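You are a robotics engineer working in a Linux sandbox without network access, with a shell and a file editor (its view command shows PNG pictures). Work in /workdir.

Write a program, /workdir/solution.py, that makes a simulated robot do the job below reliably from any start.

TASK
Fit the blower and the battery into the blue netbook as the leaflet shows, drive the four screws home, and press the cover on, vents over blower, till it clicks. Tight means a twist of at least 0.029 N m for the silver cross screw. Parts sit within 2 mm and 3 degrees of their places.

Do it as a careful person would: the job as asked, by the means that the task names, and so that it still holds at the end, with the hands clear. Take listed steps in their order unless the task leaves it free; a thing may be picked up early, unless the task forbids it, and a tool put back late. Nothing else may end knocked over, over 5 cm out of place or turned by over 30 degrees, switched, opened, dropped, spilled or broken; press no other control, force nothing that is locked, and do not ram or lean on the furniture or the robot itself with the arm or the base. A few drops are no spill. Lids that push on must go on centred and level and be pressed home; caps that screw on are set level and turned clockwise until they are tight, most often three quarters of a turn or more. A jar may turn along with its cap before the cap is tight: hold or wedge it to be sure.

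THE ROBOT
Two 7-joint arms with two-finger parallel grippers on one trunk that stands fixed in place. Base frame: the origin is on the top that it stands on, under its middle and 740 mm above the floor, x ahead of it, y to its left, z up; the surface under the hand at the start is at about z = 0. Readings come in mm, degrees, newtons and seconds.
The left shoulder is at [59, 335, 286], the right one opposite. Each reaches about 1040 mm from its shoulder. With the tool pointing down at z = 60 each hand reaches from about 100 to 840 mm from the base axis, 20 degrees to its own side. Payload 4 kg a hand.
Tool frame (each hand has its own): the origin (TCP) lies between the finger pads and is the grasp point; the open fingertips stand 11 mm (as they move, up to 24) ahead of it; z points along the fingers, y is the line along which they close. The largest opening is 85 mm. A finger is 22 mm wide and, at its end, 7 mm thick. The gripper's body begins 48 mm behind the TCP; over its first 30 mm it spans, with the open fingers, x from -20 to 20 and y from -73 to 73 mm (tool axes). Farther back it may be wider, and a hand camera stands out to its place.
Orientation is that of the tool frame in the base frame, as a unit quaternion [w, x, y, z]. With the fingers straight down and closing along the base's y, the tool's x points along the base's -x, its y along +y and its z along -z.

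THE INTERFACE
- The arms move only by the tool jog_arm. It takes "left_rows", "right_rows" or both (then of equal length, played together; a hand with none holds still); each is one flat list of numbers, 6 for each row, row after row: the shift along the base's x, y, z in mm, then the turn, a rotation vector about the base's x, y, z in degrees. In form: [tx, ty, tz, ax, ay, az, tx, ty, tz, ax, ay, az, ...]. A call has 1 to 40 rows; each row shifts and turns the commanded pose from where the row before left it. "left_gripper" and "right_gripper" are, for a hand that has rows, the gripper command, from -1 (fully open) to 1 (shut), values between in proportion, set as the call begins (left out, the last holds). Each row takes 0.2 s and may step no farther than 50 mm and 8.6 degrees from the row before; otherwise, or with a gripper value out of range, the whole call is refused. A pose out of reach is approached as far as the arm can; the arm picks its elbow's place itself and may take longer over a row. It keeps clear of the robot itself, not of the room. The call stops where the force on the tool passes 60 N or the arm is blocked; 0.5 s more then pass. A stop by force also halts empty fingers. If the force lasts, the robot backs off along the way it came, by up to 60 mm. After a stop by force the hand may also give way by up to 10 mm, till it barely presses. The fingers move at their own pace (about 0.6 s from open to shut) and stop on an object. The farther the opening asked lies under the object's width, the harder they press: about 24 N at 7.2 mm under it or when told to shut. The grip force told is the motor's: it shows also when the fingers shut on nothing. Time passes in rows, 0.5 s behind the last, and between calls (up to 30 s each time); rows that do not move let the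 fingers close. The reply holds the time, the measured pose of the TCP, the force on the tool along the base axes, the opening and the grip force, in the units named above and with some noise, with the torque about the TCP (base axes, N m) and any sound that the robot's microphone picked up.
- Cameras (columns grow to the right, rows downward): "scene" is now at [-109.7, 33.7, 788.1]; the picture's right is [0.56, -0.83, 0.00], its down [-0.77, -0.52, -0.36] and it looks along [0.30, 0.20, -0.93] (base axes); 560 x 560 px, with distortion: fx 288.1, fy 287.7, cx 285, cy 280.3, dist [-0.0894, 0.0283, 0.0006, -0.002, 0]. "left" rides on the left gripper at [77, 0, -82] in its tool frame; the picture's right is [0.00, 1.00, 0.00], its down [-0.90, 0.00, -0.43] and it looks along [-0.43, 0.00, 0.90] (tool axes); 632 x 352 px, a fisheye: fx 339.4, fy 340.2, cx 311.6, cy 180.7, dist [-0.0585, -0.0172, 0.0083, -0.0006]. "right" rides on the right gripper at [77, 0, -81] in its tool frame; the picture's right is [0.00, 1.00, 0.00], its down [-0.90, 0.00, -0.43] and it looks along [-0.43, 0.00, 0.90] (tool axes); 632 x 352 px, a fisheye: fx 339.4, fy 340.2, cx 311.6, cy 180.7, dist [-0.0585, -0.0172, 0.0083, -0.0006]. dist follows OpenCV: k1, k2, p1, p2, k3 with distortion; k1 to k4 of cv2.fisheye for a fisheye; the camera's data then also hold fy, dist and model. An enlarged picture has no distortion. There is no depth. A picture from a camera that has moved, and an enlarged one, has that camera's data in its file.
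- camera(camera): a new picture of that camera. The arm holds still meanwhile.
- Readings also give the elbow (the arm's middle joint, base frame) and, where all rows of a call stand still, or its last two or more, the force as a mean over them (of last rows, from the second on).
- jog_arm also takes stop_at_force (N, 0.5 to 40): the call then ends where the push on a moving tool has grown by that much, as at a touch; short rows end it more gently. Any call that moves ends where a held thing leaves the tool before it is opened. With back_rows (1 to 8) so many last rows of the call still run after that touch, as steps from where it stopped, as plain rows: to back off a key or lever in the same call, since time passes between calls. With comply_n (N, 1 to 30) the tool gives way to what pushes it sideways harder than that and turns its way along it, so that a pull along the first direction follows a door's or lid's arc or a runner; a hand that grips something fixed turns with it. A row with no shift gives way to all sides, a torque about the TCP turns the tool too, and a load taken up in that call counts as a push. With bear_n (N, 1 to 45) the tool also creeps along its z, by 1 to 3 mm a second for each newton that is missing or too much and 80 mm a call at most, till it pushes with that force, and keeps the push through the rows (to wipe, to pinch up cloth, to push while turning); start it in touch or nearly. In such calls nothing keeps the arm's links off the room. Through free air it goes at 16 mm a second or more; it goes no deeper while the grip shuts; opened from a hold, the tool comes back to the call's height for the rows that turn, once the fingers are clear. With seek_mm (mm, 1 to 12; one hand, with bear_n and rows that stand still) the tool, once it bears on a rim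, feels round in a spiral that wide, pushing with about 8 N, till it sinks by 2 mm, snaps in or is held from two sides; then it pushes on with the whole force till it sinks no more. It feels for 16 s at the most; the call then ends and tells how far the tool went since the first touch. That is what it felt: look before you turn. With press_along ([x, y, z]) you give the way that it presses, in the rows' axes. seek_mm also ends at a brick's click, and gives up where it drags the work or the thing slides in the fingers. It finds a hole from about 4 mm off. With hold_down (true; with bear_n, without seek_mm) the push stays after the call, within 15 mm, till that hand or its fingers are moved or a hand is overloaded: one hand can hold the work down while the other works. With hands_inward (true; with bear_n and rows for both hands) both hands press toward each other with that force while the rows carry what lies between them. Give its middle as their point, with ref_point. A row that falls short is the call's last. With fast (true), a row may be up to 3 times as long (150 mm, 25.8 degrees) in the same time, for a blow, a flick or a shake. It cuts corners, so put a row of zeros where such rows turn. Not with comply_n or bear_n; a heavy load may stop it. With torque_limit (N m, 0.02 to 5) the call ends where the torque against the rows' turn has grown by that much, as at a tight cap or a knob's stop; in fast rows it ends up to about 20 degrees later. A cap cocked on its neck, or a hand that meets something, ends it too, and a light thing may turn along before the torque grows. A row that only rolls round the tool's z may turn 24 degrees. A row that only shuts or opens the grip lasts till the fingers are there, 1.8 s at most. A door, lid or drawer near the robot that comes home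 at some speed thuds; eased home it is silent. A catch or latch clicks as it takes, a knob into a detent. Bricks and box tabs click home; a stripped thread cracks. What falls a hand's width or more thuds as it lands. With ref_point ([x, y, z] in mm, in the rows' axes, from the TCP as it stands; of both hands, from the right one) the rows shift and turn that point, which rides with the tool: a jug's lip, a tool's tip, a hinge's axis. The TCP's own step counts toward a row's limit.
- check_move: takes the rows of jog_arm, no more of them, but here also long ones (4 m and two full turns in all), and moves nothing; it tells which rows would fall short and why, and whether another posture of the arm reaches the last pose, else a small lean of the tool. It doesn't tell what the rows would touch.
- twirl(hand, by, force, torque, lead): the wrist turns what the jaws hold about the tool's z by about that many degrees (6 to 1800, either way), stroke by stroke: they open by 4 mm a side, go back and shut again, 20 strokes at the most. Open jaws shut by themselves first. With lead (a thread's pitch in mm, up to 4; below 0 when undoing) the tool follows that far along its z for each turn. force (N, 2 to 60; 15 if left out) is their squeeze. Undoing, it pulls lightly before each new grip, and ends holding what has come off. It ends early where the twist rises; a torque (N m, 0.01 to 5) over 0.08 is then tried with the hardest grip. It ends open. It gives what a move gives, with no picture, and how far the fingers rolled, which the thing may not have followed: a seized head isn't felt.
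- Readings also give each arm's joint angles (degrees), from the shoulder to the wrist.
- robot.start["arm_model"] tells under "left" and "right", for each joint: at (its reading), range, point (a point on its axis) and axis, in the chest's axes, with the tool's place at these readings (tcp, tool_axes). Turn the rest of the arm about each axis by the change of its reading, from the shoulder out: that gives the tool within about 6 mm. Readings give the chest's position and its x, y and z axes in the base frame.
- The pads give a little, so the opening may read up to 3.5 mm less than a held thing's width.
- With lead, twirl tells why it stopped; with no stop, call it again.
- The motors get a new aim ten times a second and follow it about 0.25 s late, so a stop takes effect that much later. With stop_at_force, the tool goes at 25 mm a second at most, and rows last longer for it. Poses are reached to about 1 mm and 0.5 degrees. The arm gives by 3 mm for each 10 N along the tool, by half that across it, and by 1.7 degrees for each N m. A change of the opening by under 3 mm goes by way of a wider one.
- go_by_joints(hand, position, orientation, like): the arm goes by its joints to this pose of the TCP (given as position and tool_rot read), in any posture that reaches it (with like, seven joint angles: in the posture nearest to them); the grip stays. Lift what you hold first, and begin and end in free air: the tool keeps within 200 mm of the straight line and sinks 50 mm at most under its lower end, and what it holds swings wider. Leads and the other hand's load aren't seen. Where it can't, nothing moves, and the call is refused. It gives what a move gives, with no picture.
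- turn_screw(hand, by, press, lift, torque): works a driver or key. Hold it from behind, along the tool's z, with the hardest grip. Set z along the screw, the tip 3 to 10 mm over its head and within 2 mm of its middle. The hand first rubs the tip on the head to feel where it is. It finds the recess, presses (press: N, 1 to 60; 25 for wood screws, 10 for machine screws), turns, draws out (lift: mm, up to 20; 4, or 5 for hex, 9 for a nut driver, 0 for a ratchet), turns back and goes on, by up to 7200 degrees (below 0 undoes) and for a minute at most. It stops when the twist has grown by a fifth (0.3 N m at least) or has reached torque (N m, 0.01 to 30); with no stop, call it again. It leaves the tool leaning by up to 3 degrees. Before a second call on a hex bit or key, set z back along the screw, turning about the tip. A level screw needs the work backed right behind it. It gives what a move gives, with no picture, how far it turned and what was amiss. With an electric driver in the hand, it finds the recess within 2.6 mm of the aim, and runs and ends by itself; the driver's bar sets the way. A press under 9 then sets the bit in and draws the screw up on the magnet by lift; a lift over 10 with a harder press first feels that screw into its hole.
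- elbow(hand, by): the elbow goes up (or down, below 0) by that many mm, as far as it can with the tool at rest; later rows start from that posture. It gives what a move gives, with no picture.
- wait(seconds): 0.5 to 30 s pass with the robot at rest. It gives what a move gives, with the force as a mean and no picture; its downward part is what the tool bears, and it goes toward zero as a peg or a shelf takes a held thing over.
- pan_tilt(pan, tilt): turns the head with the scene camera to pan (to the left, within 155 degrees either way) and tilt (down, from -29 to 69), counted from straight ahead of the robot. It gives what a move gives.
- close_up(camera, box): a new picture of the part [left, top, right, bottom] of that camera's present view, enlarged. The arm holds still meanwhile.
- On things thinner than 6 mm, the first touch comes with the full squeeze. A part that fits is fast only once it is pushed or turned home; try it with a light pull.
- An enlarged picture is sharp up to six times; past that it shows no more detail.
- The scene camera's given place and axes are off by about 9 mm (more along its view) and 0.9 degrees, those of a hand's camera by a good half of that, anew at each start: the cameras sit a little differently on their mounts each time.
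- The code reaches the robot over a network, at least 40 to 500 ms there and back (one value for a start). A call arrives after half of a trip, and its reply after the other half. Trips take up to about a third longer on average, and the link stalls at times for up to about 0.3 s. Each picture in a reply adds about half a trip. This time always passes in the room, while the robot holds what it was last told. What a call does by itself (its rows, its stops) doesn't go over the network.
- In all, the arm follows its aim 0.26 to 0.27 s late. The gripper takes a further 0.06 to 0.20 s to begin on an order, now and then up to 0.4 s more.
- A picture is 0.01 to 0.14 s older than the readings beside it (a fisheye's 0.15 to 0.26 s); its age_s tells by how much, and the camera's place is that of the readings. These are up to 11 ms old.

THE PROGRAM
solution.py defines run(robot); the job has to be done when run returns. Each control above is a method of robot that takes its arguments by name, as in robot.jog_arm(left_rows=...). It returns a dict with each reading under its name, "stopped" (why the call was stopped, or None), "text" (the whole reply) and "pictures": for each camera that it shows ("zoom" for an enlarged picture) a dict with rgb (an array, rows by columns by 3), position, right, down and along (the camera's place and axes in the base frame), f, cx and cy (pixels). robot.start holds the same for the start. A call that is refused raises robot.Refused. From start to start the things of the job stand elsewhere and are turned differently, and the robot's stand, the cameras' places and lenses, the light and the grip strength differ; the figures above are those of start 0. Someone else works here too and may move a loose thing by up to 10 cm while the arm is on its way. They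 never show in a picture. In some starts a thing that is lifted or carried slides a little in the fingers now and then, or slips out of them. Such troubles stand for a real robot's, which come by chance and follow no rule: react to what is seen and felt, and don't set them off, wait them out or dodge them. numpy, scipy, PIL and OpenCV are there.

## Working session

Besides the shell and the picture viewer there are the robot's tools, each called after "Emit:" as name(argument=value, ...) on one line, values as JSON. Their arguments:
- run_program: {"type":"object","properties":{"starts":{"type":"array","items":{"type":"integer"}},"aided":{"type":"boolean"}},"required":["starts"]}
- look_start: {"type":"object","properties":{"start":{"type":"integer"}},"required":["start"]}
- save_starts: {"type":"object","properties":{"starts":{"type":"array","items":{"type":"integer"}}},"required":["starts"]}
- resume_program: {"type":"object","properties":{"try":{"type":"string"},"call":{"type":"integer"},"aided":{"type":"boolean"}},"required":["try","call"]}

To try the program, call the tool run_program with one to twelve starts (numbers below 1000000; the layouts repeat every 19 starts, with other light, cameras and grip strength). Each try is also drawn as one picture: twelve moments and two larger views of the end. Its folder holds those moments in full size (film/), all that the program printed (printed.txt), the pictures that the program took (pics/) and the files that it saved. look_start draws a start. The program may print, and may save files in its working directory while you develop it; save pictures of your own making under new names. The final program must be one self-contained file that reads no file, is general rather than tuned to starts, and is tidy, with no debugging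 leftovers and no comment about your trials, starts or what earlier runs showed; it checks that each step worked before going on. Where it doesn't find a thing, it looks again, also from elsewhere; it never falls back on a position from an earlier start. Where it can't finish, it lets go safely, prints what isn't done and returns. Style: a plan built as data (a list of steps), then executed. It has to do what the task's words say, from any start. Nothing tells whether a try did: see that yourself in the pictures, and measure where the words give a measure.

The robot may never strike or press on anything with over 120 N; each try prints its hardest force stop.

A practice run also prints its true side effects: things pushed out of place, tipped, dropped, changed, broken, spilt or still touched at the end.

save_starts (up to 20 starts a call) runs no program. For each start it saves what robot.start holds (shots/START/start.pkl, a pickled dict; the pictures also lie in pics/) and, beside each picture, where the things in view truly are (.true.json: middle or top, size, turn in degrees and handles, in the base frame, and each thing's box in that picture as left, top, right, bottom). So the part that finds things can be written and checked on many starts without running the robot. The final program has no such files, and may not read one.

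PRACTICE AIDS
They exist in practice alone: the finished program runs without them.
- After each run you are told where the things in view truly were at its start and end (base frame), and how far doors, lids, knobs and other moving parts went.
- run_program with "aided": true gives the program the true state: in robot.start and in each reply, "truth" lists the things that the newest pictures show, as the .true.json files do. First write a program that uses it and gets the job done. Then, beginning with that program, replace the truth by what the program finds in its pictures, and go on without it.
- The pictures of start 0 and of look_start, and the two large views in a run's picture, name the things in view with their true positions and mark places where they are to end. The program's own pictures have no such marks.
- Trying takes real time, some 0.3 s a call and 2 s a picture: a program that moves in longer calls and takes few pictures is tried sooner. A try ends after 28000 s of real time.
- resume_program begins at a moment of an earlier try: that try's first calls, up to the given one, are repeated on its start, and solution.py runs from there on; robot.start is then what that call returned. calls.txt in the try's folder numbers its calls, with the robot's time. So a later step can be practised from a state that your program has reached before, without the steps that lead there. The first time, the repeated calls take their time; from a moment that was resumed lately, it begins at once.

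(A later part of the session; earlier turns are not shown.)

```bash
cd /workdir && cat src/f_motion.py src/g_bench.py
```

```text
# ---------------------------------------------------------------- cameras and hands

class Slipped(Trouble):
    """The held thing has left the fingers."""


class Stuck(Trouble):
    """The robot has refused a call."""


class Link:
    """The robot with its newest readings."""

    def __init__(self, robot):
        self.robot, self.now, self.heard = robot, robot.start, ""

    def call(self, control, **arguments):
        plain = {name: value.ravel().tolist() if isinstance(value, (np.ndarray, np.generic)) and np.ndim(value)
                 else value for name, value in arguments.items()}
        try:
            reply = getattr(self.robot, control)(**plain)
        except self.robot.Refused as refusal:
            raise Stuck(f"{control} was refused: {refusal}") from None
        if "left_position" in reply:
            self.now = reply
        self.heard += " ".join(line for line in reply["text"].splitlines() if "heard" in line)
        return reply


class Camera:
    """Takes enlarged pictures of chosen places and marks where the robot hides the view."""

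    def __init__(self, link, name, hands):
        self.link, self.name, self.hands = link, name, hands
        self.lens, self.mount = link.robot.start["pictures"][name], np.zeros(6)
        self.carrier, self.aim = None, np.eye(4)

    def look(self, point, radius, at_load=False):
        """A picture of everything within `radius` of the point, or None if the camera doesn't face it."""
        lens, (rows, columns) = self.lens, self.lens["rgb"].shape[:2]
        x, y, z = apply(inverse(self.carrier @ frame(self.mount[:3], self.mount[3:]) @ self.aim), point)
        bearing, width = np.arctan2(np.hypot(x, y), z), np.arctan2(radius, length(np.array([x, y, z])))
        angles = np.clip([bearing, bearing + width, bearing - width], -1.2, 1.2)
        spread = angles if lens["model"] == "fisheye" else np.tan(np.clip(angles, -1, 1))
        spread = lens["f"] * spread * (1 + lens["dist"][0] * spread ** 2 + lens["dist"][1] * spread ** 4)
        column, row = np.array([lens["cx"], lens["cy"]]) + spread[0] * unit(np.array([x, y]))
        wide = max((spread[1] - spread[2]) / 2, columns / 12)
        if not (-wide / 2 < column < columns + wide / 2 and -wide / 2 < row < rows + wide / 2):
            return None
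        wide = min(wide, columns / 2 - 2)
        column, row = np.clip(column, wide, columns - 1 - wide), np.clip(row, 10, rows - 11)
        high = min(wide, row, rows - 1 - row)
        reply = self.link.call("close_up", camera=self.name,
                               box=np.round([column - wide, row - high, column + wide, row + high]).astype(int))
        view = View(reply["pictures"]["zoom"], self.carrier, self.mount)
        self.mark_robot(view, at_load)
        return view

    def mark_robot(self, view, at_load):
        directions = unit(corners(*[(-1, 0, 1)] * 3)) * 1.12
        for block in TRUNK[:5]:
            view.hide(block.corners())
        for low, high in itertools.pairwise(np.linspace(-1, 1, 9) * TRUNK[5].half[2]):
            view.hide(apply(TRUNK[5].pose, corners((-22, 22), (-22, 22), (low, high))))
        for hand in self.hands.values():
            for centre, radius in zip(*hand.body(with_hand=hand.side != self.name)):
                view.hide(centre + (radius + 4) * directions)
            if hand.side == self.name:
                for block in hand_outline(hand.opening):
                    view.hide(apply(hand.pose, block))
            if len(hand.load) and not at_load:
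                view.hide(apply(hand.pose, np.vstack([ball[:3] + 1.4 * ball[3] * directions for ball in hand.load])))


class Head(Camera):
    def face(self, pan, tilt):
        self.link.call("pan_tilt", pan=pan, tilt=tilt)
        picture = self.link.call("camera", camera="scene")["pictures"]["scene"]
        self.carrier = frame(picture["position"])
        self.carrier[:3, :3] = axes_of(picture)


Stance = namedtuple("Stance", "pose posture score")
SWIVELS = (0, -25, 25, -50, 50)
UNFIT, NO_LOAD = -1000.0, np.zeros((0, 4))
DETOURS = np.array([[15, 0, 0, 0, 0, 0, 0], [0, 10, 0, -20, 0, 10, 0], [0, 0, 20, 0, 0, 0, 0], [0, 0, 0, 0, 0, 0, 50]])


class Hand(Camera):
    """An arm, its gripper and its camera. `room` maps names to the boxes that it must keep clear of."""

    def __init__(self, link, side, hands, room):
        super().__init__(link, side, hands)
        self.side, self.room, self.calibrated = side, room, False
        self.linkage = Linkage(link.now["arm_model"][side], np.array(link.now["chest position"]))
        self.eye = frame(apply(inverse(self.pose), self.lens["position"]))
        self.aim[:3, :3] = self.pose[:3, :3].T @ axes_of(self.lens)
        self.load, self.still = NO_LOAD, False

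    def reading(self, name):
        return np.array(self.link.now[f"{self.side}_{name}"], float)

    @property
    def pose(self):
        pose = frame(self.reading("position"))
        pose[:3, :3] = Rotation.from_quat(np.roll(self.reading("tool_rot"), -1)).as_matrix()
        return pose

    @property
    def posture(self):
        return self.reading("joint angles")

    @property
    def opening(self):
        return float(self.reading("opening"))

    def look(self, point, radius, at_load=False):
        if not self.still:
            self.link.call("wait", seconds=0.5)
        self.carrier, self.still = self.pose @ self.eye, True
        return super().look(point, radius, at_load)

    def body(self, with_hand=True, parked=False):
        (centres,), radii = self.linkage.balls([*PARKED, 0] if parked else self.posture, hand_balls(self.opening))
        post, post_radii = self.linkage.post()
        count = len(radii) if with_hand else 10
        return np.vstack([post, centres[:count]]), np.r_[post_radii, radii[:count]]

    # -- planning

    def clearance(self, postures, opening, load=NO_LOAD, touching=(), alone=False):
        """The least gap to anything in each posture.

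        The fingers' ends and the load may meet `touching`. If `alone`, the other arm counts as parked.
        """
        own = hand_balls(opening)
        centres, radii = self.linkage.balls(postures, np.vstack([own, load]))
        rest = np.r_[:10, 10 + FINGER_BALLS:10 + len(own)]
        gaps = [ball_gaps(centres[:, 7:], radii[7:], *self.linkage.post()),
                ball_gaps(centres[:, 10:], radii[10:], centres[:, None, :3], radii[:3])]
        gaps += [ball_gaps(centres, radii, *hand.body(parked=alone)) - 15
                 for hand in self.hands.values() if hand is not self]
        for name, blocks in self.room.items():
            tested = rest if name in touching else slice(None)
            gaps += [(block.distance(centres[:, tested]) - radii[tested]).min(1) for block in blocks]
        return np.min(gaps, 0)

    def stances(self, poses, opening, load=NO_LOAD, touching=(), rise=0.0, stroke=0, near=None):
        """For each pose, the best posture and how good it is, there and `rise` higher.

        The tool must be able to roll on by `stroke`; the elbow swings to either side in such strokes.
        """
        poses = np.reshape(poses, (-1, 4, 4))
        best = [Stance(pose, None, UNFIT) for pose in poses]
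        trials = [(lift, 0, 0) for lift in {0.0, rise}]
        trials += [(0, roll, swing) for roll, swing in zip(np.linspace(0, stroke, 7), (40, -40, 40, -40, 40, -40, 0)) if stroke]
        for swivel in SWIVELS[:1] if stroke else SWIVELS:
            postures, spare = self.linkage.solve(poses, swivel)
            alive = np.flatnonzero([room > 2 and stance.score < 30 for room, stance in zip(spare, best)])
            gap = np.full(len(poses), 25.0)
            for lift, roll, swing in trials:
                if len(alive):
                    tried, room = self.linkage.solve(flat(z=lift) @ poses[alive] @ flat(yaw=roll), swivel + swing)
                    if not swing:
                        wrapped = np.abs(postures[alive, 6] + roll * self.linkage.signs[6] - tried[:, 6]) > 120
                        spare[alive] = np.minimum(spare[alive], room - 99 * wrapped)
                    gap[alive] = np.minimum(gap[alive], self.clearance(tried, opening, load, touching, True))
                    alive = alive[(spare[alive] > 2) & (gap[alive] > -3)]
            way = np.abs(postures - (self.posture if near is None else near)).max(1)
            scores = gap + 2 * np.minimum(gap - 6, 0) + np.minimum(spare, 12) - 0.08 * abs(swivel) - 0.02 * way
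            for i in alive:
                if scores[i] > best[i].score:
                    best[i] = Stance(poses[i], postures[i], scores[i])
        return best

    def stance(self, poses, opening, costs=0.0, **demands):
        """The best of these poses after their costs."""
        options = self.stances(poses, opening, **demands)
        scores = np.array([option.score for option in options]) - costs
        return options[scores.argmax()]._replace(score=scores.max())

    def route(self, goal):
        """Postures that lead to `goal` clear of everything, as low as that can be done."""
        start, rng = self.posture, np.random.default_rng(0)
        ends = self.linkage.forward([start, goal])[2][:, :3, 3]
        end_gaps = self.clearance([start, goal], self.opening, self.load)

        def margin(path):
            """By how much the path keeps the gap that is wanted: 20 mm, less near an end that has less."""
            steps = np.vstack([np.linspace(a, b, int(np.abs(b - a).max() / 1.5) + 2) for a, b in itertools.pairwise(path)])
            ways = length(self.linkage.forward(steps)[2][:, None, :3, 3] - ends)
            wanted = np.minimum((end_gaps - 2 + 0.15 * ways).min(1), 20)
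            gaps = self.clearance(steps, self.opening, self.load)
            return (gaps - wanted).min(), (gaps - np.minimum(wanted, 4)).min()

        paths = [[start, self.linkage.raised(start, height), self.linkage.raised(goal, height), goal]
                 for height in ends[:, 2].min() + (0, 25, 50, 85, 130, 180, 250, 350, 450)]
        detours = ([*path[:2], (path[1] + path[2]) / 2 + rng.normal(size=4) @ DETOURS, *path[2:]]
                   for path in paths[1:7] * 25)
        best, most = None, -np.inf
        for path in filter(self.linkage.allows, itertools.chain(paths, detours)):
            spare, safety = margin(path)
            if spare >= 0:
                return path
            if spare > most and safety > -4:
                best, most = path, spare
        if best is None:
            raise Trouble(f"the {self.side} arm has no free way")
        return best

    # -- moving

    def command(self, control, **arguments):
        self.still = False
        reply = self.link.call(control, **arguments)
        if len(self.load) and ("left the tool" in reply["text"] or self.opening < 2.5):
            self.load = NO_LOAD
            raise Slipped("the held thing slipped out of the fingers")
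        return reply

    def hop(self, pose, posture):
        quaternion = np.roll(Rotation.from_matrix(pose[:3, :3]).as_quat(), 1)
        reply = self.command("go_by_joints", hand=self.side, position=pose[:3, 3], orientation=quaternion,
                             like=np.array(posture, float))
        if reply["stopped"] and length(self.pose[:3, 3] - pose[:3, 3]) > 3:
            raise Trouble(f"the {self.side} arm was stopped: {reply['stopped']}")

    def follow(self, path):
        for a, b in itertools.pairwise(path):
            if np.abs(b - a).max() > 0.01:
                for posture in np.linspace(a, b, int(np.abs(b - a)[:6].max() / 45) + 2)[1:]:
                    yield posture

    def travel(self, stance):
        *between, last = [*self.follow(self.route(stance.posture))] or [stance.posture]
        for posture in between:
            self.hop(self.linkage.forward(posture)[2][0], posture)
        self.hop(stance.pose, last)

    def nudge(self, pose):
        """A short and straight move that leaves the elbow where it is."""
        (posture,), _ = self.linkage.solve(pose, self.posture[2])
        self.hop(pose, posture)

    def approach(self, stance, rise):
        """Go to the place `rise` above the stance."""
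        above = flat(z=rise) @ stance.pose
        self.travel(Stance(above, self.linkage.solve(above, stance.posture[2])[0][0], stance.score))

    def settle(self, pose, within=0.6):
        """Move to a pose close by, and aim off by a part of what is missed till it is reached."""
        aim = pose
        for tries in range(3):
            miss = (pose - self.pose)[:3, 3]
            if length(miss * (1, 1, 0.6)) < within and length(turn_of(inverse(pose) @ self.pose)) < within:
                return
            aim = flat(*np.clip(miss, -1, 1) / 2) @ aim if tries else pose
            self.nudge(aim)

    def jog(self, rows, **options):
        return self.command("jog_arm", **{self.side + "_rows": np.array(rows, float)}, **options)

    def roll(self, angle, pose, first=(), **options):
        """After the `first` rows, turn the tool about the z axis of `pose`, which rides with it."""
        count = int(np.ceil(abs(angle) / 8.5))
        return self.jog([*first] + [[0, 0, 0, *(angle / count * pose[:3, 2])]] * count,
                        ref_point=(pose - self.pose)[:3, 3], **options)

    def lift(self, height):
        try:
            self.nudge(flat(z=height) @ self.pose)
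        except Stuck:
            self.jog([[0, 0, height / 8, 0, 0, 0]] * 8)

    def touch(self, depth, force, step=1.0):
        """Go down by `depth` at most, till something is met. True if it was."""
        count = min(40, int(np.ceil(depth / step)))
        return bool(self.jog([[0, 0, -depth / count, 0, 0, 0]] * count, stop_at_force=force)["stopped"])

    def fingers(self, opening):
        if opening > 0:
            self.load = NO_LOAD
        self.jog([0] * 6, **{self.side + "_gripper": float(np.clip(1 - opening / 42.6, -1, 1))})

    def face(self, point, distance, slant=0, yaws=range(0, 360, 15), roll=None):
        """Bring the camera `distance` from the point, `slant` degrees from straight above it, with a free view.

        `roll` is an angle wished for the last joint.
        """
        poses, costs = [], []
        for farther, ahead, off, yaw in itertools.product((0, 50, 120), (10, 25), (0, -10, 12, 25), yaws):
            pose = flat(*point, yaw) @ DOWN @ frame(turn=(0, -slant - off, 0)) @ flat(z=-distance - farther)
            poses.append(pose @ frame(turn=(0, ahead, 0)) @ inverse(self.eye))
            costs.append(0.1 * farther + 0.8 * abs(off))
        poses, costs = np.array(poses), np.array(costs)
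        rays = np.linspace(point, (poses @ self.eye)[:, :3, 3], 16)[2:]
        blocks = [block for blocks in self.room.values() for block in blocks if block.distance(point) > 4]
        blocked = np.min([block.distance(rays) for block in blocks], (0, 1)) < 5
        costs += 25 * blocked
        if roll is not None:
            costs += 0.25 * np.abs(self.linkage.solve(poses, 0)[0][:, 6] - roll)
        for most in (5, 15, np.inf):
            tried = np.flatnonzero(costs <= costs.min() + most)
            stance = self.stance(poses[tried], self.opening, costs[tried], load=self.load)
            if stance.score > 28 - costs.min() - most:
                break
        if stance.posture is None:
            raise Trouble(f"the {self.side} hand can't get a view of {np.round(point[:2])}")
        self.travel(stance)

    def park(self):
        posture = np.r_[PARKED, self.posture[6]]
        if np.abs(posture - self.posture).max() > 12:
            self.travel(Stance(self.linkage.forward(posture)[2][0], posture, 0))



# ---------------------------------------------------------------- the things of the job

def hold(point, yaw, lean, width, by_corner=False):
    """The tool's pose in a thing's axes: fingertips no lower than `point`, leaning about the closing line."""
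    along = np.clip(lean, -9.5, 9.5) * by_corner
    lift = (11 - abs(along)) * np.sin(np.radians(abs(lean)))
    return flat(*point, yaw) @ DOWN @ frame((0, 0, -lift), (0, lean, 0)) @ frame((along, 0, -fingertips(width)))


def leans(step, most):
    return sorted(range(-most, most + 1, step), key=abs)


# Tool poses that grip a thing across the same width and come to the same. `spare` ones only serve to shift it.
Holds = namedtuple("Holds", "cost width poses spare", defaults=(False,))


def level_holds(point, yaw, width, step, most, spare_most=40):
    """Holds from above, from both sides and at several leans. Those that lean more than `most` are spare."""
    return [Holds(0.4 * abs(lean), width, [hold(point, yaw + way, lean, width)], abs(lean) > most)
            for lean in leans(step, spare_most) for way in (0, 180)]


class Thing:
    """A thing on the table. `bodies` are the spans of boxes that fill it, `base` is its usual height."""

    def __init__(self, name, model, bodies, base=0.0, holds=(), rise=30.0):
        self.name, self.model, self.bodies, self.base = name, model, bodies, base
        self.holds, self.rise = sorted(holds, key=lambda holds: holds.cost), rise
        self.pose, self.seat = None, None

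    @property
    def middle(self):
        return apply(self.pose, (0, 0, self.model.level))

    def blocks(self, pose):
        return [box(pose, *spans) for spans in self.bodies]

    def balls(self, pose):
        """Balls that fill the thing at this pose."""
        balls = []
        for block in self.blocks(pose):
            radius = block.half.min()
            stations = [np.linspace(radius - half, half - radius, int((half - radius) / 11) + 2 - (half == radius))
                        for half in block.half]
            balls += [(*centre, radius) for centre in apply(block.pose, corners(*stations))]
        return np.array(balls)


def things_of_the_job():
    return [
        Thing("netbook", NETBOOK, [((-141, 141), (-96, 96), (0, 27))]),
        Thing("blower", BLOWER, [((-36, 36), (-28, 28), (0, 9))], 0,
              level_holds((0, 17.5, 2.5), 90, 49, 8, 16) + level_holds((0, 0.2, 2.5), 0, 55.5, 8, -1, 16)),
        Thing("battery", BATTERY, [((-114, 114), (-26, 40), (0, 10))], 12, level_holds((0, 0, 1), 0, 52, 10, 20)),
        Thing("cover", COVER, [((-140, 140), (-95, 95), (0, 14))], 16,
              [holds for v in STRIPS for holds in level_holds((0, v, 6.8), 0, 10, 10, 20)]),
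        Thing("foot", FOOT, [((-30, 30), (-30, 30), (0, 6)), ((-11, 11), (-11, 11), (0, 39))]),
        Thing("screwdriver", DRIVER, [((-8, 8), (-8, 8), (34, 128)), ((-3, 3), (-3, 3), (0, 34))], 6,
              [Holds(0, FLATS, [hold((0, 0, 81.6), yaw, 0, 21) for yaw in range(0, 360, 15)])], rise=58)]


def new_screw(number):
    return Thing(f"screw {number}", SCREW, [((-3.5, 3.5), (-3.5, 3.5), (0, 12))], 0,
                 [Holds(0.4 * abs(lean), 7, [hold((0, 0, 6), yaw, lean, 7, True) for yaw in range(0, 360, 15)])
                  for lean in leans(10, 30)], rise=25)


FLATS, EDGES = 21.2, 22.85
WORK_LOW, WORK_HIGH = (-60, -620), (540, 950)


class Bench:
    """The robot at its table, and what it knows of the things there."""

    def __init__(self, robot):
        self.link, self.hands = Link(robot), {}
        self.room = {"table": [box(flat(), (-2000, 2000), (-2000, 2000), (-100, 0))], "trunk": TRUNK}
        for side in ("right", "left"):
            self.hands[side] = Hand(self.link, side, self.hands, self.room)
        self.head = Head(self.link, "scene", self.hands)
        self.things = {thing.name: thing for thing in things_of_the_job()}
        self.netbook, self.blower, self.battery, self.cover, self.foot, self.driver = self.things.values()
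        self.screws, self.no_screws, self.unscanned, self.numbers = [], [], [], itertools.count(1)
        self.overview, self.hand = [], None
        self.driver_stowed, self.driver_yaw = True, 0.0

    def note(self, thing, pose, seat=None):
        """Remember where a thing is. `seat` is its pose in the netbook, once it is fitted there."""
        if thing is self.netbook:
            pose = flat(*pose[:2, 3], 0, yaw_of(pose))
        if thing.name in self.room and thing.pose is not None and apart(thing.pose, pose) > 20:
            self.vacate(thing)
        thing.pose, thing.seat = pose, seat
        self.room[thing.name] = thing.blocks(pose)
        if thing is self.foot and self.driver_stowed:
            self.note(self.driver, flat(*pose[:2, 3], self.driver.base, self.driver_yaw))
        if thing is self.netbook:
            for part in self.things.values():
                if part.seat is not None:
                    self.note(part, pose @ part.seat, part.seat)

    def vacate(self, thing):
        """The thing has left its place. What it lay on is still there."""
        if thing in (self.battery, self.cover) and thing.seat is None:
            self.terrain.add(thing.blocks(thing.pose)[0].corners())
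        del self.room[thing.name]

    @property
    def terrain(self):
        return self.room["clutter"][0]

    def known_boxes(self):
        """Boxes round the things that are known, with the netbook's mat."""
        return ([block for name in self.things for block in self.room.get(name, ())]
                + [box(self.netbook.pose, (-165, 165), (-115, 115), (0, 3))])

    def note_specks(self, views, low, high):
        for own in by_camera(views):
            for spot in specks(own, low, high, self.known_boxes()):
                if (all(apart(flat(*spot), screw.pose) > 18 for screw in self.screws)
                        and all(apart(flat(*spot), pose) > 8 for pose in self.no_screws)):
                    self.note_screw(flat(*spot))

    def note_screw(self, pose):
        """The loose screw at this pose, be it known or new."""
        screw = next((screw for screw in self.screws if apart(screw.pose, pose) < 7), None)
        if screw is None:
            screw = new_screw(next(self.numbers))
            self.screws.append(screw)
        self.note(screw, pose)
        return screw

    def forget(self, screw):
        self.screws.remove(screw)
        self.room.pop(screw.name, None)

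    def park(self):
        """Both arms out of the way. One may have to wait for the other."""
        for hand in self.hands.values():
            with contextlib.suppress(Trouble):
                hand.park()
        for hand in self.hands.values():
            hand.park()

    def use(self, hand):
        """Let this hand work, with the other one parked."""
        for other in self.hands.values():
            if other is not hand:
                other.park()
        self.hand = hand
        if not hand.calibrated:
            self.calibrate(hand)
        return hand

    # -- seeing the whole table

    def survey(self):
        """Pictures of the whole table: from the head, and from each hand where its arm hides the table."""
        self.park()
        self.head.face(0, 69)
        views = [self.head.look((330, y, 0), 400) for y in (0, -620, 620)]
        self.overview = balanced(views + [self.head.look((x, y, 0), 150) for y in range(-560, 841, 280) for x in (85, 365)])
        if "walls" not in self.room:
            self.room.update(surroundings(self.overview, []))
        left_wall = self.room["walls"][1].corners()[:, 1].min()
        for side, y in (("left", np.clip(left_wall - 330, 300, 620)), ("right", -460)):
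            hand = self.hands[side]
            hand.face((170, y, 0), 450, yaws=(-15, 0, 15, 165, 180, 195))
            self.overview += balanced(hand.look((130, y + dy, 0), radius) for dy, radius in ((0, 330), (-150, 160), (130, 160)))
            hand.park()

    def find_things(self):
        """Find the loose things and all obstacles in the survey's pictures."""
        for thing in (self.netbook, self.blower, self.battery, self.cover, self.foot):
            if thing.seat is None:
                fit = search(thing.model, self.overview, WORK_LOW, WORK_HIGH, thing.base)
                if fit and (thing is not self.netbook or apart(fit.pose, thing.pose) > 8):
                    self.note(thing, flat(*fit.pose[:2, 3], thing.base, yaw_of(fit.pose)))
        self.room.update(surroundings(self.overview, self.known_boxes()))
        for view in self.overview:
            if any(hand.calibrated and view.mount is hand.mount for hand in self.hands.values()):
                self.terrain.carve(view)
        self.note_specks(self.overview, WORK_LOW, WORK_HIGH)

    def scan(self, x, y):
        """Look for screws on a stretch of the table, from close by and from a slant, which shows their shanks."""
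        self.hand.face(np.array([x, y, 0]), 330, 30)
        views = balanced(self.hand.look((x + dx, y + dy, 0), 85) for dx, dy in corners((-65, 65), (-65, 65)))
        self.note_specks(views, (x - 150, y - 150), (x + 150, y + 150))

    def hunt_screws(self):
        """Scan on from where the last hunt ended, the parts' side of the netbook first, till a screw shows."""
        if not self.unscanned:
            self.no_screws = []
            self.unscanned = sorted(corners((90, 330), self.netbook.middle[1] + np.arange(-700, 300, 240)),
                                    key=lambda spot: length(spot - (100, self.netbook.middle[1] - 280)))
        while self.unscanned and not self.screws:
            x, y = self.unscanned.pop(0)
            with contextlib.suppress(Trouble):
                self.use(self.hands["left" if y > 350 else "right"])
                self.scan(x, y)

    def calibrate(self, hand):
        """Learn how the hand's camera sits on its mount, from views of the netbook with the wrist rolled."""
        for _ in range(3):
            views, way = [], -1 if hand.posture[6] < 0 else 1
            for distance, slant, roll in ((200, 20, 120), (290, 0, 40), (190, 25, -40), (230, -15, -120)):
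                hand.face(self.netbook.middle, distance, slant, roll=way * roll)
                if not views:
                    self.spot(self.netbook, [hand.look(self.netbook.middle, 290)], 130)
                views.append(hand.look(self.netbook.middle, 190))
            middle = self.netbook.middle[:2]
            fits = [search(NETBOOK, [view], middle - 30, middle + 30, 0) for view in views]
            seen = [fit.pose if fit else self.netbook.pose for fit in fits]
            fit = measure(NETBOOK, views, self.netbook.pose, 6, (10, 10, 1, 0, 0, 5), mount=hand.mount, seen=seen)
            if fit.score > 0.7:
                hand.calibrated = True
                return self.note(self.netbook, fit.pose)
            hand.mount[:] = 0
        raise Trouble(f"the {hand.side} camera's pictures of the netbook don't agree")

    def calibrate_head(self):
        """Correct the head camera so that it sees the netbook where a hand has measured it."""
        views = [view for view in self.overview if view.mount is self.head.mount]
        seen = search(NETBOOK, views, self.netbook.middle[:2] - 40, self.netbook.middle[:2] + 40, 0)
        if seen:
            self.head.mount[:3] += (self.netbook.pose - seen.pose)[:3, 3] @ self.head.carrier[:3, :3]
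            measure(NETBOOK, views, self.netbook.pose, 6, np.zeros(6), mount=self.head.mount)

    def look_round(self):
        for hand in self.hands.values():
            with contextlib.suppress(Trouble):
                hand.lift(70)
        self.survey()
        fit = search(NETBOOK, self.overview, WORK_LOW, WORK_HIGH, 0)
        if fit is None:
            raise Trouble("the netbook is not in sight")
        self.note(self.netbook, fit.pose)
        self.use(self.hands["right"])
        self.calibrate_head()
        self.find_things()

    # -- seeing one thing

    def spot(self, thing, views, margin):
        """Note the thing's pose if the views show it within `margin` of where it was."""
        middle = thing.pose[:2, 3]
        fit = search(thing.model, views, middle - margin, middle + margin, thing.pose[2, 3])
        if fit:
            self.note(thing, fit.pose, thing.seat)
        return bool(fit)

    def view_of(self, thing, margin):
        """A picture from above of the thing and of `margin` round it."""
        radius = thing.model.radius + margin
        least, slant = (260, 20) if thing is self.foot else (170, 0)
        self.hand.face(thing.middle, np.clip(2 * radius - 50, least, 430), slant)
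        view = self.hand.look(thing.middle, radius)
        self.terrain.carve(view)
        return view

    def locate(self, thing):
        """Measure the thing from close by, looking farther afield if need be. Gives the picture."""
        for last_try in (False, False, False, True):
            if thing.pose is not None:
                before, view = thing.pose, self.view_of(thing, 25)
                if self.spot(thing, [view], 25):
                    if apart(before, thing.pose) < 20:
                        return view
                    continue
                if self.spot(thing, [self.view_of(thing, 130)], 130):
                    continue
            if not last_try:
                self.survey()
                self.find_things()
        raise Trouble(f"the {thing.name} is not in sight")

    def locate_screw(self, screw):
        """Measure a screw that stands where one was noted. If there is none, note others that show nearby."""
        for _ in range(2):
            view = self.view_of(screw, 18)
            seen = [head.pose for head in screw_heads([view], screw.middle, 16, screw.pose[2, 3], 3) if is_screw(head)]
            if seen:
                return self.note(screw, min(seen, key=lambda pose: apart(pose, screw.pose))) or view
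        self.forget(screw)
        self.no_screws.append(screw.pose)
        self.scan(*screw.pose[:2, 3])
        return None
```

```bash
cd /workdir && cat src/h_handling.py src/i_fitting.py
```

```text
# ---------------------------------------------------------------- picking up and putting down

Grasp = namedtuple("Grasp", "hand hold width posture score")
Held = namedtuple("Held", "thing grip")
FINGER_ROOM = 14
SPIRAL = [(0, 0)] + [(radius * np.cos(angle), radius * np.sin(angle)) for radius, count in ((1, 6), (2, 10))
                     for angle in np.arange(count) * 2 * np.pi / count]


class Handler(Bench):
    """Moves things about. `held` is the thing in the working hand with its pose in the tool's axes."""

    held = None

    def near(self, pose):
        """What the fingers' ends may come close to when they hold a thing at this pose."""
        return ["table"] + [name for name, blocks in self.room.items()
                            if any(block.distance(pose[:3, 3]) < 4 for block in blocks)]

    def placing(self, hand, thing, hold, width, goal, near=None):
        """The stance in which the hand has the thing at the goal. A round thing may be turned."""
        yaws = np.arange(-180, 180, 15) if thing.model.round else np.zeros(1)
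        return hand.stance([goal @ flat(yaw=yaw) @ hold for yaw in yaws], width + 8, 0.03 * np.abs(yaws),
                           touching=self.near(goal) + [thing.name], rise=thing.rise, near=near)

    def best_grasp(self, thing, pose, goal, hands=None, shifting=False):
        """The best way to take the thing at `pose` so that the same hand can put it at `goal`, or None."""
        best = Grasp(None, None, 0, None, UNFIT / 2)
        for hand in sorted(hands or self.hands.values(), key=lambda hand: hand is not self.hand):
            for cost, width, poses, spare in thing.holds:
                cost += 6 * (hand is not self.hand) + 4 * (not hand.calibrated)
                if best.score > 28 - cost or spare and not shifting:
                    continue
                start = hand.stance(pose @ np.array(poses), width + FINGER_ROOM,
                                    touching=self.near(pose) + [thing.name], rise=thing.rise)
                if start.score - cost > best.score:
                    hold = inverse(pose) @ start.pose
                    score = min(start.score, self.placing(hand, thing, hold, width, goal, start.posture).score) - cost
                    best = max(best, Grasp(hand, hold, width, start.posture, score), key=lambda grasp: grasp.score)
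        return best if best.hand else None

    def confirm(self, thing, earlier):
        """With the fingers just over the thing: is it still there? If so, measure it in both pictures."""
        if thing.model is SCREW:
            return screw_shows(self.hand.look(thing.middle, 12), thing.pose)
        target = self.foot if thing is self.driver else thing
        view = self.hand.look(target.middle, target.model.radius + 10)
        fit = fit_lying(target.model, [earlier, view], target.pose, 2)
        if measure(target.model, [view], fit.pose, 1, np.zeros(6)).score < 0.4:
            return False
        self.note(target, fit.pose)
        return True

    def take(self, thing, grasp, view):
        """Grip the thing and lift it. False if it wasn't where the picture showed it."""
        hand = self.hand
        hand.fingers(grasp.width + FINGER_ROOM)
        hand.approach(Stance(thing.pose @ grasp.hold, grasp.posture, 0), thing.rise)
        if not self.confirm(thing, view):
            return False
        target = thing.pose @ grasp.hold
        hand.settle(flat(z=thing.rise) @ target, 1.2)
        met = hand.touch(thing.rise - 4, 4, step=3)
        short = (hand.pose - target)[2, 3]
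        if not met or short < 4:
            hand.settle(flat(z=met * max(short + 0.7, 0)) @ target, 0.8)
            hand.fingers(0)
            if thing is self.driver:
                self.regrip_flats()
            if abs(hand.opening - grasp.width) < 3:
                self.lift_off(thing)
                return True
            hand.fingers(grasp.width + FINGER_ROOM)
        hand.nudge(flat(z=thing.rise) @ target)
        return False

    def regrip_flats(self):
        """While the fingers are on the edges of the driver's eight-sided handle, turn them toward its flats."""
        hand, way = self.hand, -np.sign(self.hand.posture[6]) * self.hand.linkage.signs[6]
        for _ in range(3):
            before = hand.opening
            if before < FLATS + 0.5:
                return
            hand.fingers(FLATS + FINGER_ROOM)
            hand.settle(hand.pose @ flat(yaw=way * (22.5 - np.degrees(np.arccos(min(before / EDGES, 1))))))
            hand.fingers(0)
            way *= -1 if hand.opening > before + 0.3 else 1

    def lift_off(self, thing):
        grip = inverse(self.hand.pose) @ thing.pose
        grip[1, 3] *= not thing.model.round
        self.vacate(thing)
        self.hold(thing, grip)
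        self.hand.lift(thing.rise)

    def hold(self, thing, grip):
        self.held, self.hand.load = Held(thing, grip), thing.balls(grip)

    @property
    def held_pose(self):
        return self.hand.pose @ self.held.grip

    def shift_held(self, shift):
        """The held thing has turned out to be this far from where it was thought to be."""
        self.hold(self.held.thing, inverse(self.hand.pose) @ flat(*shift) @ self.held_pose)

    def carry(self, goal):
        """Bring the held thing over the goal."""
        thing, grip = self.held
        stance = self.placing(self.hand, thing, inverse(grip), self.hand.opening, goal)
        if stance.posture is None:
            raise Trouble(f"the {thing.name} can't be brought to its place as it is held")
        self.hand.approach(stance, thing.rise)

    def check_grip(self):
        """Measure how a flat thing sits in the fingers. Gives the picture with the thing marked as hidden."""
        hand, (thing, grip) = self.hand, self.held
        view = hand.look(apply(hand.pose, (0, 0, 30)), 150, at_load=True)
        pivot = hand.pose @ flat(z=fingertips(hand.opening) - 4)
        play = (3, 0.3, 1.5, 3 if thing is self.cover else 0.7, 3, 0.7)
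        fit = max((measure(thing.model, [view], self.held_pose, reach, play, pivot) for reach in (2.5, 7)),
                  key=lambda fit: fit.score)
        if fit.score > 0.5:
            self.hold(thing, inverse(hand.pose) @ fit.pose)
        for block in thing.blocks(self.held_pose):
            view.hide(block.corners())
        return view

    def hold_at(self, pose, within=0.6):
        """Move the held thing to a pose close by. A round thing stays turned as it is."""
        if self.held.thing.model.round:
            pose = pose @ flat(yaw=yaw_of(inverse(pose) @ self.held_pose))
        self.hand.settle(pose @ inverse(self.held.grip), within)

    def feel(self, goal, above, force, below=3):
        """Lower the held thing from `above` over the goal till it meets something. Gives the height that is left."""
        self.hold_at(flat(z=above) @ goal)
        self.hand.touch(above + below, force, step=0.6)
        return (self.held_pose - goal)[2, 3]

    def ease_in(self, goal, above, force, slack, step):
        """Lower the held thing into its seat, trying round about if it rides up. True once it is down."""
        for dx, dy in np.multiply(SPIRAL, step):
            left = self.feel(flat(dx, dy) @ goal, above, force)
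            if left < slack:
                return True
            self.hand.lift(2)
            above = left + 2
        return False

    def release(self):
        thing, pose = self.held.thing, self.held_pose
        self.hand.fingers(self.hand.opening + 9)
        self.held = None
        self.note(thing, pose)
        self.hand.lift(thing.rise)

    def free_place(self, thing, suits):
        """A bare place on the table, near the thing, that `suits`."""
        spots = corners(range(40, 480, 20), range(-400, 800, 20), (10,))
        gaps = [block.distance(spots) for name, blocks in self.room.items()
                if name not in ("table", thing.name) for block in blocks]
        gaps += [length(spots[:, :2] - hand.linkage.shoulder[:2]) - 180 for hand in self.hands.values()]
        lack = np.maximum(thing.model.radius + 30 - np.min(gaps, 0), 0)
        places = []
        for spot in spots[np.argsort(20 * lack + length(spots - thing.middle))]:
            if all(length(spot[:2] - place[:2, 3]) > 70 for place in places) and len(places) < 12:
                places.append(flat(*spot[:2], 0, 0 if thing.model.round else yaw_of(thing.pose)))
        for place in filter(suits, places):
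            return place
        raise Trouble(f"there is no free place for the {thing.name}")

    def set_down(self, place):
        self.carry(place)
        self.feel(place, 8, 1.5, below=6)
        self.release()

    def move_aside(self, thing, goal):
        """Put the thing on a free place from which it can be brought to `goal`."""
        place = self.free_place(thing, lambda place: apart(place, thing.pose) > 40 and self.best_grasp(thing, place, goal)
                                and self.best_grasp(thing, thing.pose, place, shifting=True))
        if self.pick(thing, place, shifting=True):
            self.set_down(place)

    def screw_in_the_way(self, thing, view, goal):
        """A screw that stands on the thing, or so near that the thing can't be gripped."""
        if thing not in (self.blower, self.battery):
            return None
        for head in filter(is_screw, screw_heads([view], thing.middle, thing.model.radius + 20, 0, 12)):
            if thing.blocks(thing.pose)[0].distance(apply(head.pose, (0, 0, thing.middle[2]))) > 1:
                self.note_screw(head.pose)
        base = thing.pose[2, 3] + thing.model.level
        for head in filter(is_screw, screw_heads([view], thing.middle, thing.model.radius, base, 6)):
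            if min(block.distance(apply(head.pose, (0, 0, -3))) for block in thing.blocks(thing.pose)) < 0:
                return self.note_screw(head.pose)
        if self.screws and not self.best_grasp(thing, thing.pose, goal):
            screw = min(self.screws, key=lambda screw: apart(screw.pose, thing.pose))
            return screw if apart(screw.pose, thing.pose) < 70 else None
        return None

    def pick(self, thing, goal, hands=None, shifting=False):
        """Take the thing with a hand that can bring it to the goal. False if a screw turns out to be none."""
        if self.held and self.held.thing is thing:
            return True
        for _ in range(6):
            grasp = thing.pose is not None and self.best_grasp(thing, thing.pose, goal, hands, shifting)
            self.use(grasp.hand if grasp else self.hand)
            view = (self.locate_screw(thing) if thing.model is SCREW
                    else self.locate(self.foot if thing is self.driver else thing))
            if view is None:
                return False
            screw = self.screw_in_the_way(thing, view, goal)
            grasp = self.best_grasp(thing, thing.pose, goal, hands, shifting)
            if screw:
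                self.move_aside(screw, self.netbook.pose @ flat(*HOLES[2], SCREW_SET))
            elif grasp is None and (shifting or thing is self.driver):
                raise Trouble(f"the {thing.name} is out of reach")
            elif grasp is None:
                self.move_aside(thing, goal)
            elif grasp.hand is self.hand and self.take(thing, grasp, view):
                return True
        raise Trouble(f"the {thing.name} could not be gripped")

# ---------------------------------------------------------------- the steps of the job

SEATS = {"blower": flat(-85, 43.7, 10), "battery": flat(0, -50, 10), "cover": flat(0, 0, 19)}
SCREW_SET, SCREW_HOME, TAB_TOP, BATTERY_TOP = 15.0, 10.0, 18.2, 19.0
FLOOR, RECESS = 10.0, 3.0
PRESS, TWIST = 6, 0.07
Driving = namedtuple("Driving", "stance stroke score")


class Fitter(Handler):
    """Does the steps. `heights` are those of the four screws' heads, `clicked` tells of the cover."""

    def __init__(self, robot):
        super().__init__(robot)
        self.heights, self.clicked = [SCREW_SET + SCREW.level] * len(HOLES), False

    def track_netbook(self, view):
        """Refine the netbook's pose from a picture of a part of it. False if it isn't where it was."""
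        for part in (self.blower, self.battery):
            if part.seat is not None:
                view.hide(part.blocks(part.pose)[0].corners())
        fit = measure(NETBOOK, [view], self.netbook.pose, 2, (0.7, 0.7, 0, 0, 0, 0.2))
        if fit.score > 0.6:
            self.note(self.netbook, fit.pose)
        return fit.score > 0.6

    def bring(self, part):
        """Hold the part over its place, with both it and the netbook measured. Gives the place."""
        seat = SEATS[part.name]
        self.pick(part, self.netbook.pose @ seat)
        for _ in range(3):
            self.carry(self.netbook.pose @ seat)
            view = self.check_grip()
            if part is self.cover or self.track_netbook(view):
                return self.netbook.pose @ seat
            self.locate(self.netbook)
        raise Trouble(f"the netbook doesn't show under the {part.name}")

    def press(self, force):
        self.hand.jog([[0] * 6] * 5, bear_n=force)
        self.hand.nudge(self.hand.pose)

    def fit_part(self, part):
        """Put the blower or the battery into its bay."""
        if not self.ease_in(self.bring(part), 10, 3, 1.5, 0.7):
            raise Trouble(f"the {part.name} doesn't go into its bay")
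        self.press(8)
        self.release()
        self.check_seated(part)

    def check_seated(self, part):
        if not self.track_netbook(self.locate(part)) and part is not self.cover:
            self.locate(self.netbook)
        seat = inverse(self.netbook.pose) @ part.pose
        error = inverse(SEATS[part.name]) @ seat
        if length(error[:3, 3]) > 1.5 or length(turn_of(error)) > 2:
            raise Trouble(f"the {part.name} doesn't sit in its place")
        self.note(part, part.pose, seat)

    def hole(self, index, height):
        """Midway between the middle of a standoff and that of the battery's tab over it."""
        middle = (apply(self.netbook.pose, (*HOLES[index], 0)) + apply(self.battery.pose, (*TABS[index], 0))) / 2
        return flat(*middle[:2], height)

    def set_screw(self, index):
        """Stand a screw in its hole."""
        hand = self.pick_screw(self.hole(index, SCREW_SET))
        self.carry(self.hole(index, SCREW_SET))
        if not self.track_netbook(hand.look(apply(hand.pose, (0, 0, 40)), 110)):
            self.locate(self.netbook)
            self.carry(self.hole(index, SCREW_SET))
        head = apply(self.held_pose, (0, 0, SCREW.level))
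        view = hand.look(head, 14, at_load=True)
        seen = screw_heads([view], head, 4, self.held_pose[2, 3])
        if seen and seen[0].ring > 0.6:
            self.shift_held((seen[0].pose - self.held_pose)[:3, 3])
        beside = flat(*3.7 * hand.pose[:2, 1]) @ self.hole(index, TAB_TOP)
        self.shift_held((0, 0, -self.feel(beside, 5, 2, below=5)))
        hand.lift(2)
        if not self.ease_in(self.hole(index, SCREW_SET), 5.2, 2, 1.5, 0.8):
            raise Trouble("the screw doesn't find its hole")
        screw = self.held.thing
        self.release()
        view = self.view_of(screw, 14)
        seen = screw_heads([view], screw.middle, 5, SCREW_SET)
        if not seen or apart(seen[0].pose, self.hole(index, 0)) > 1.5:
            raise Trouble("the screw doesn't stand in its hole")
        self.forget(screw)

    def pick_screw(self, goal):
        for _ in range(10):
            if self.held:
                return self.hand
            if not self.screws:
                self.hunt_screws()
            if not self.screws:
                break
            if self.pick(min(self.screws, key=lambda screw: apart(screw.pose, goal)), goal):
                return self.hand
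        raise Trouble("no loose screw is in sight")

    # -- driving

    def driving(self, hand, index, grip):
        """The stance at the start of each stroke, and its length. The driver leans a little where the arm needs that."""
        tip, best = self.hole(index, SCREW_HOME + SCREW.level), Driving(None, 0, UNFIT / 2)
        for cost, lean, stroke in sorted((4 * lean + 12 * (stroke < 180), lean, stroke)
                                         for lean in range(0, 9, 2) for stroke in (180, 90)):
            if best.score > 28 - cost:
                break
            options = itertools.product(range(0, 360, 30 if lean else 360), range(0, 360, 15))
            stance = hand.stance([tip @ flat(yaw=way) @ frame(turn=(lean, 0, 0)) @ flat(yaw=yaw) @ inverse(grip)
                                  for way, yaw in options], FLATS, cost, rise=20, stroke=stroke)
            best = max(best, Driving(stance, stroke, stance.score), key=lambda driving: driving.score)
        return best

    def take_driver(self, index):
        """Have the driver in a hand that can drive this screw."""
        grip, home = inverse(self.driver.holds[0].poses[0]), self.driver.pose
        scores = {hand: self.driving(hand, index, grip).score + 12 * (self.held is not None and hand is self.hand)
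                  for hand in self.hands.values() if self.best_grasp(self.driver, home, home, [hand])}
        hand = max(scores, key=scores.get, default=None)
        if hand is None or scores[hand] < UNFIT / 4:
            raise Trouble("no hand can reach both the screwdriver and the screw")
        if self.held and hand is not self.hand:
            self.stow_driver()
        if not self.held:
            self.pick(self.driver, home, [hand])
            self.driver_stowed = False

    def check_driver(self, reach=8):
        """Measure how the driver has swung in the fingers. Gives the picture."""
        hand = self.hand
        view = hand.look(apply(self.held_pose, (0, 0, 12)), 21 + reach, at_load=True)
        fit = measure(DRIVER, [view], self.held_pose, reach, (0, 0.3, 0, 0.3, 4, 0), hand.pose @ flat(z=8))
        if fit.score < 0.5:
            raise Trouble("the screwdriver has slid in the fingers")
        self.hold(self.driver, inverse(hand.pose) @ fit.pose)
        return view

    def gauge_driver(self, index, axis):
        """Find the driver's tip: by a touch on the netbook's floor, and by a picture."""
        hand = self.hand
        floor = flat(*apply(self.netbook.pose, (0.78 * HOLES[index][0], -5, FLOOR))) @ axis
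        self.hold_at(flat(z=34) @ floor, 2)
        self.shift_held((0, 0, -self.feel(floor, 10, 2, below=8)))
        hand.lift(32)
        self.check_driver()

    def aim_at_screw(self, head):
        """From one picture: how the driver sits in the fingers, and where the screw's head is now."""
        before, view = self.held_pose, self.check_driver(3)
        if apart(before, self.held_pose) > 2.5:
            raise Trouble("the screwdriver has slid in the fingers")
        seen = screw_heads([view], head, 4, head[2] - SCREW.level)
        if not seen or seen[0].ring < 0.55:
            raise Trouble("the screw is not under the screwdriver")
        return np.r_[seen[0].pose[:2, 3], head[2]]

    def drive_screw(self, index):
        """Turn the screw in, stroke by stroke, till it is down and has stopped two strokes by its twist."""
        self.take_driver(index)
        hand = self.hand
        for _ in range(2):
            stance, stroke, _ = self.driving(hand, index, self.held.grip)
            if stance is None:
                raise Trouble("the screw can't be reached as the screwdriver is held")
            hand.approach(stance, 22)
            if self.track_netbook(hand.look(apply(hand.pose, (0, 0, 70)), 110)):
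                break
            self.locate(self.netbook)
        axis = frame(turn=turn_of(stance.pose @ self.held.grip))
        self.check_driver()
        self.gauge_driver(index, axis)
        head, stops = self.hole(index, self.heights[index])[:3, 3], 0
        for _ in range(3600 // stroke):
            hover = flat(*head) @ axis @ flat(z=13) @ inverse(self.held.grip)
            if abs(hand.posture[2]) > 30:
                hand.approach(Stance(hover, stance.posture, 0), 15)
            hand.settle(hover, 3)
            head = self.aim_at_screw(head)
            hand.settle(flat(*head) @ axis @ flat(z=2.5) @ inverse(self.held.grip), 1)
            reply = hand.roll(-stroke, self.held_pose, [[0] * 6] * 3, bear_n=PRESS, torque_limit=TWIST)
            top = self.held_pose[2, 3] + RECESS
            if head[2] - 1.5 < top < head[2] + 0.5:
                self.heights[index] = head[2] = max(top, SCREW_HOME + SCREW.level)
            down = top < SCREW_HOME + SCREW.level + 1.2
            stops = stops + 1 if down and "torque" in (reply["stopped"] or "") else 0
            if down or reply["stopped"]:
                self.draw_out()
            hand.nudge(flat(*(head[2] + 13 - self.held_pose[2, 3]) * axis[:3, 2]) @ hand.pose)
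            if stops == 2:
                return hand.lift(12)
            hand.roll((yaw_of(inverse(self.held_pose) @ axis) + 90) % 360 - 90, self.held_pose)
        raise Trouble("the screw doesn't get tight")

    def draw_out(self):
        """Take the twist off the bit and lift it out of the head, so that the netbook doesn't come along."""
        up = [*self.held_pose[:3, 2], 0, 0, 0]
        for back in (2, 2, -2, 4):
            self.hand.roll(back, self.held_pose, [up])
            if not self.hand.jog([up] * 7, stop_at_force=4)["stopped"]:
                return

    def stow_driver(self):
        if not self.held:
            return
        view = self.locate(self.foot)
        goal = flat(*self.foot.pose[:2, 3], self.driver.base)
        self.carry(goal)
        self.check_driver()
        if not self.ease_in(goal, 38, 3, 5, 1.2):
            raise Trouble("the screwdriver doesn't go into its foot")
        self.driver_yaw = yaw_of(self.held_pose)
        self.release()
        self.driver_stowed = True

    def fit_cover(self):
        if not self.clicked:
            if not self.held:
                self.locate(self.netbook)
            place = self.bring(self.cover)
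            self.link.heard = ""
            if self.ease_in(place, 12, 3, 3.5, 1):
                for force in (8, 14, 22):
                    if not self.clicked:
                        self.press(force)
                        self.clicked = "snap" in self.link.heard
            if not self.clicked:
                self.hand.lift(self.cover.rise)
                self.locate(self.netbook)
                raise Trouble("the cover doesn't click")
        if self.held:
            self.release()
        self.check_seated(self.cover)

    # -- when a step has gone wrong

    def recover(self):
        """Take stock of what the hand holds and raise it clear."""
        hand = self.hand
        if self.held and not len(hand.load):
            thing, pose = self.held.thing, self.held_pose
            self.held = None
            self.note(thing, flat(*pose[:2, 3], 0, yaw_of(pose)))
        if hand and hand.pose[2, 3] < 160:
            if not self.held:
                hand.fingers(min(hand.opening + 9, 85))
            hand.lift(35)

    def give_up(self):
        """Put down what is held, and take the hands away."""
        if self.held and self.held.thing is self.driver:
            with contextlib.suppress(Trouble):
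                self.stow_driver()
        if self.held and len(self.hand.load):
            thing, grip = self.held
            self.set_down(self.free_place(thing, lambda place: self.placing(self.hand, thing, inverse(grip), 50, place).score > 0))
        self.park()
```

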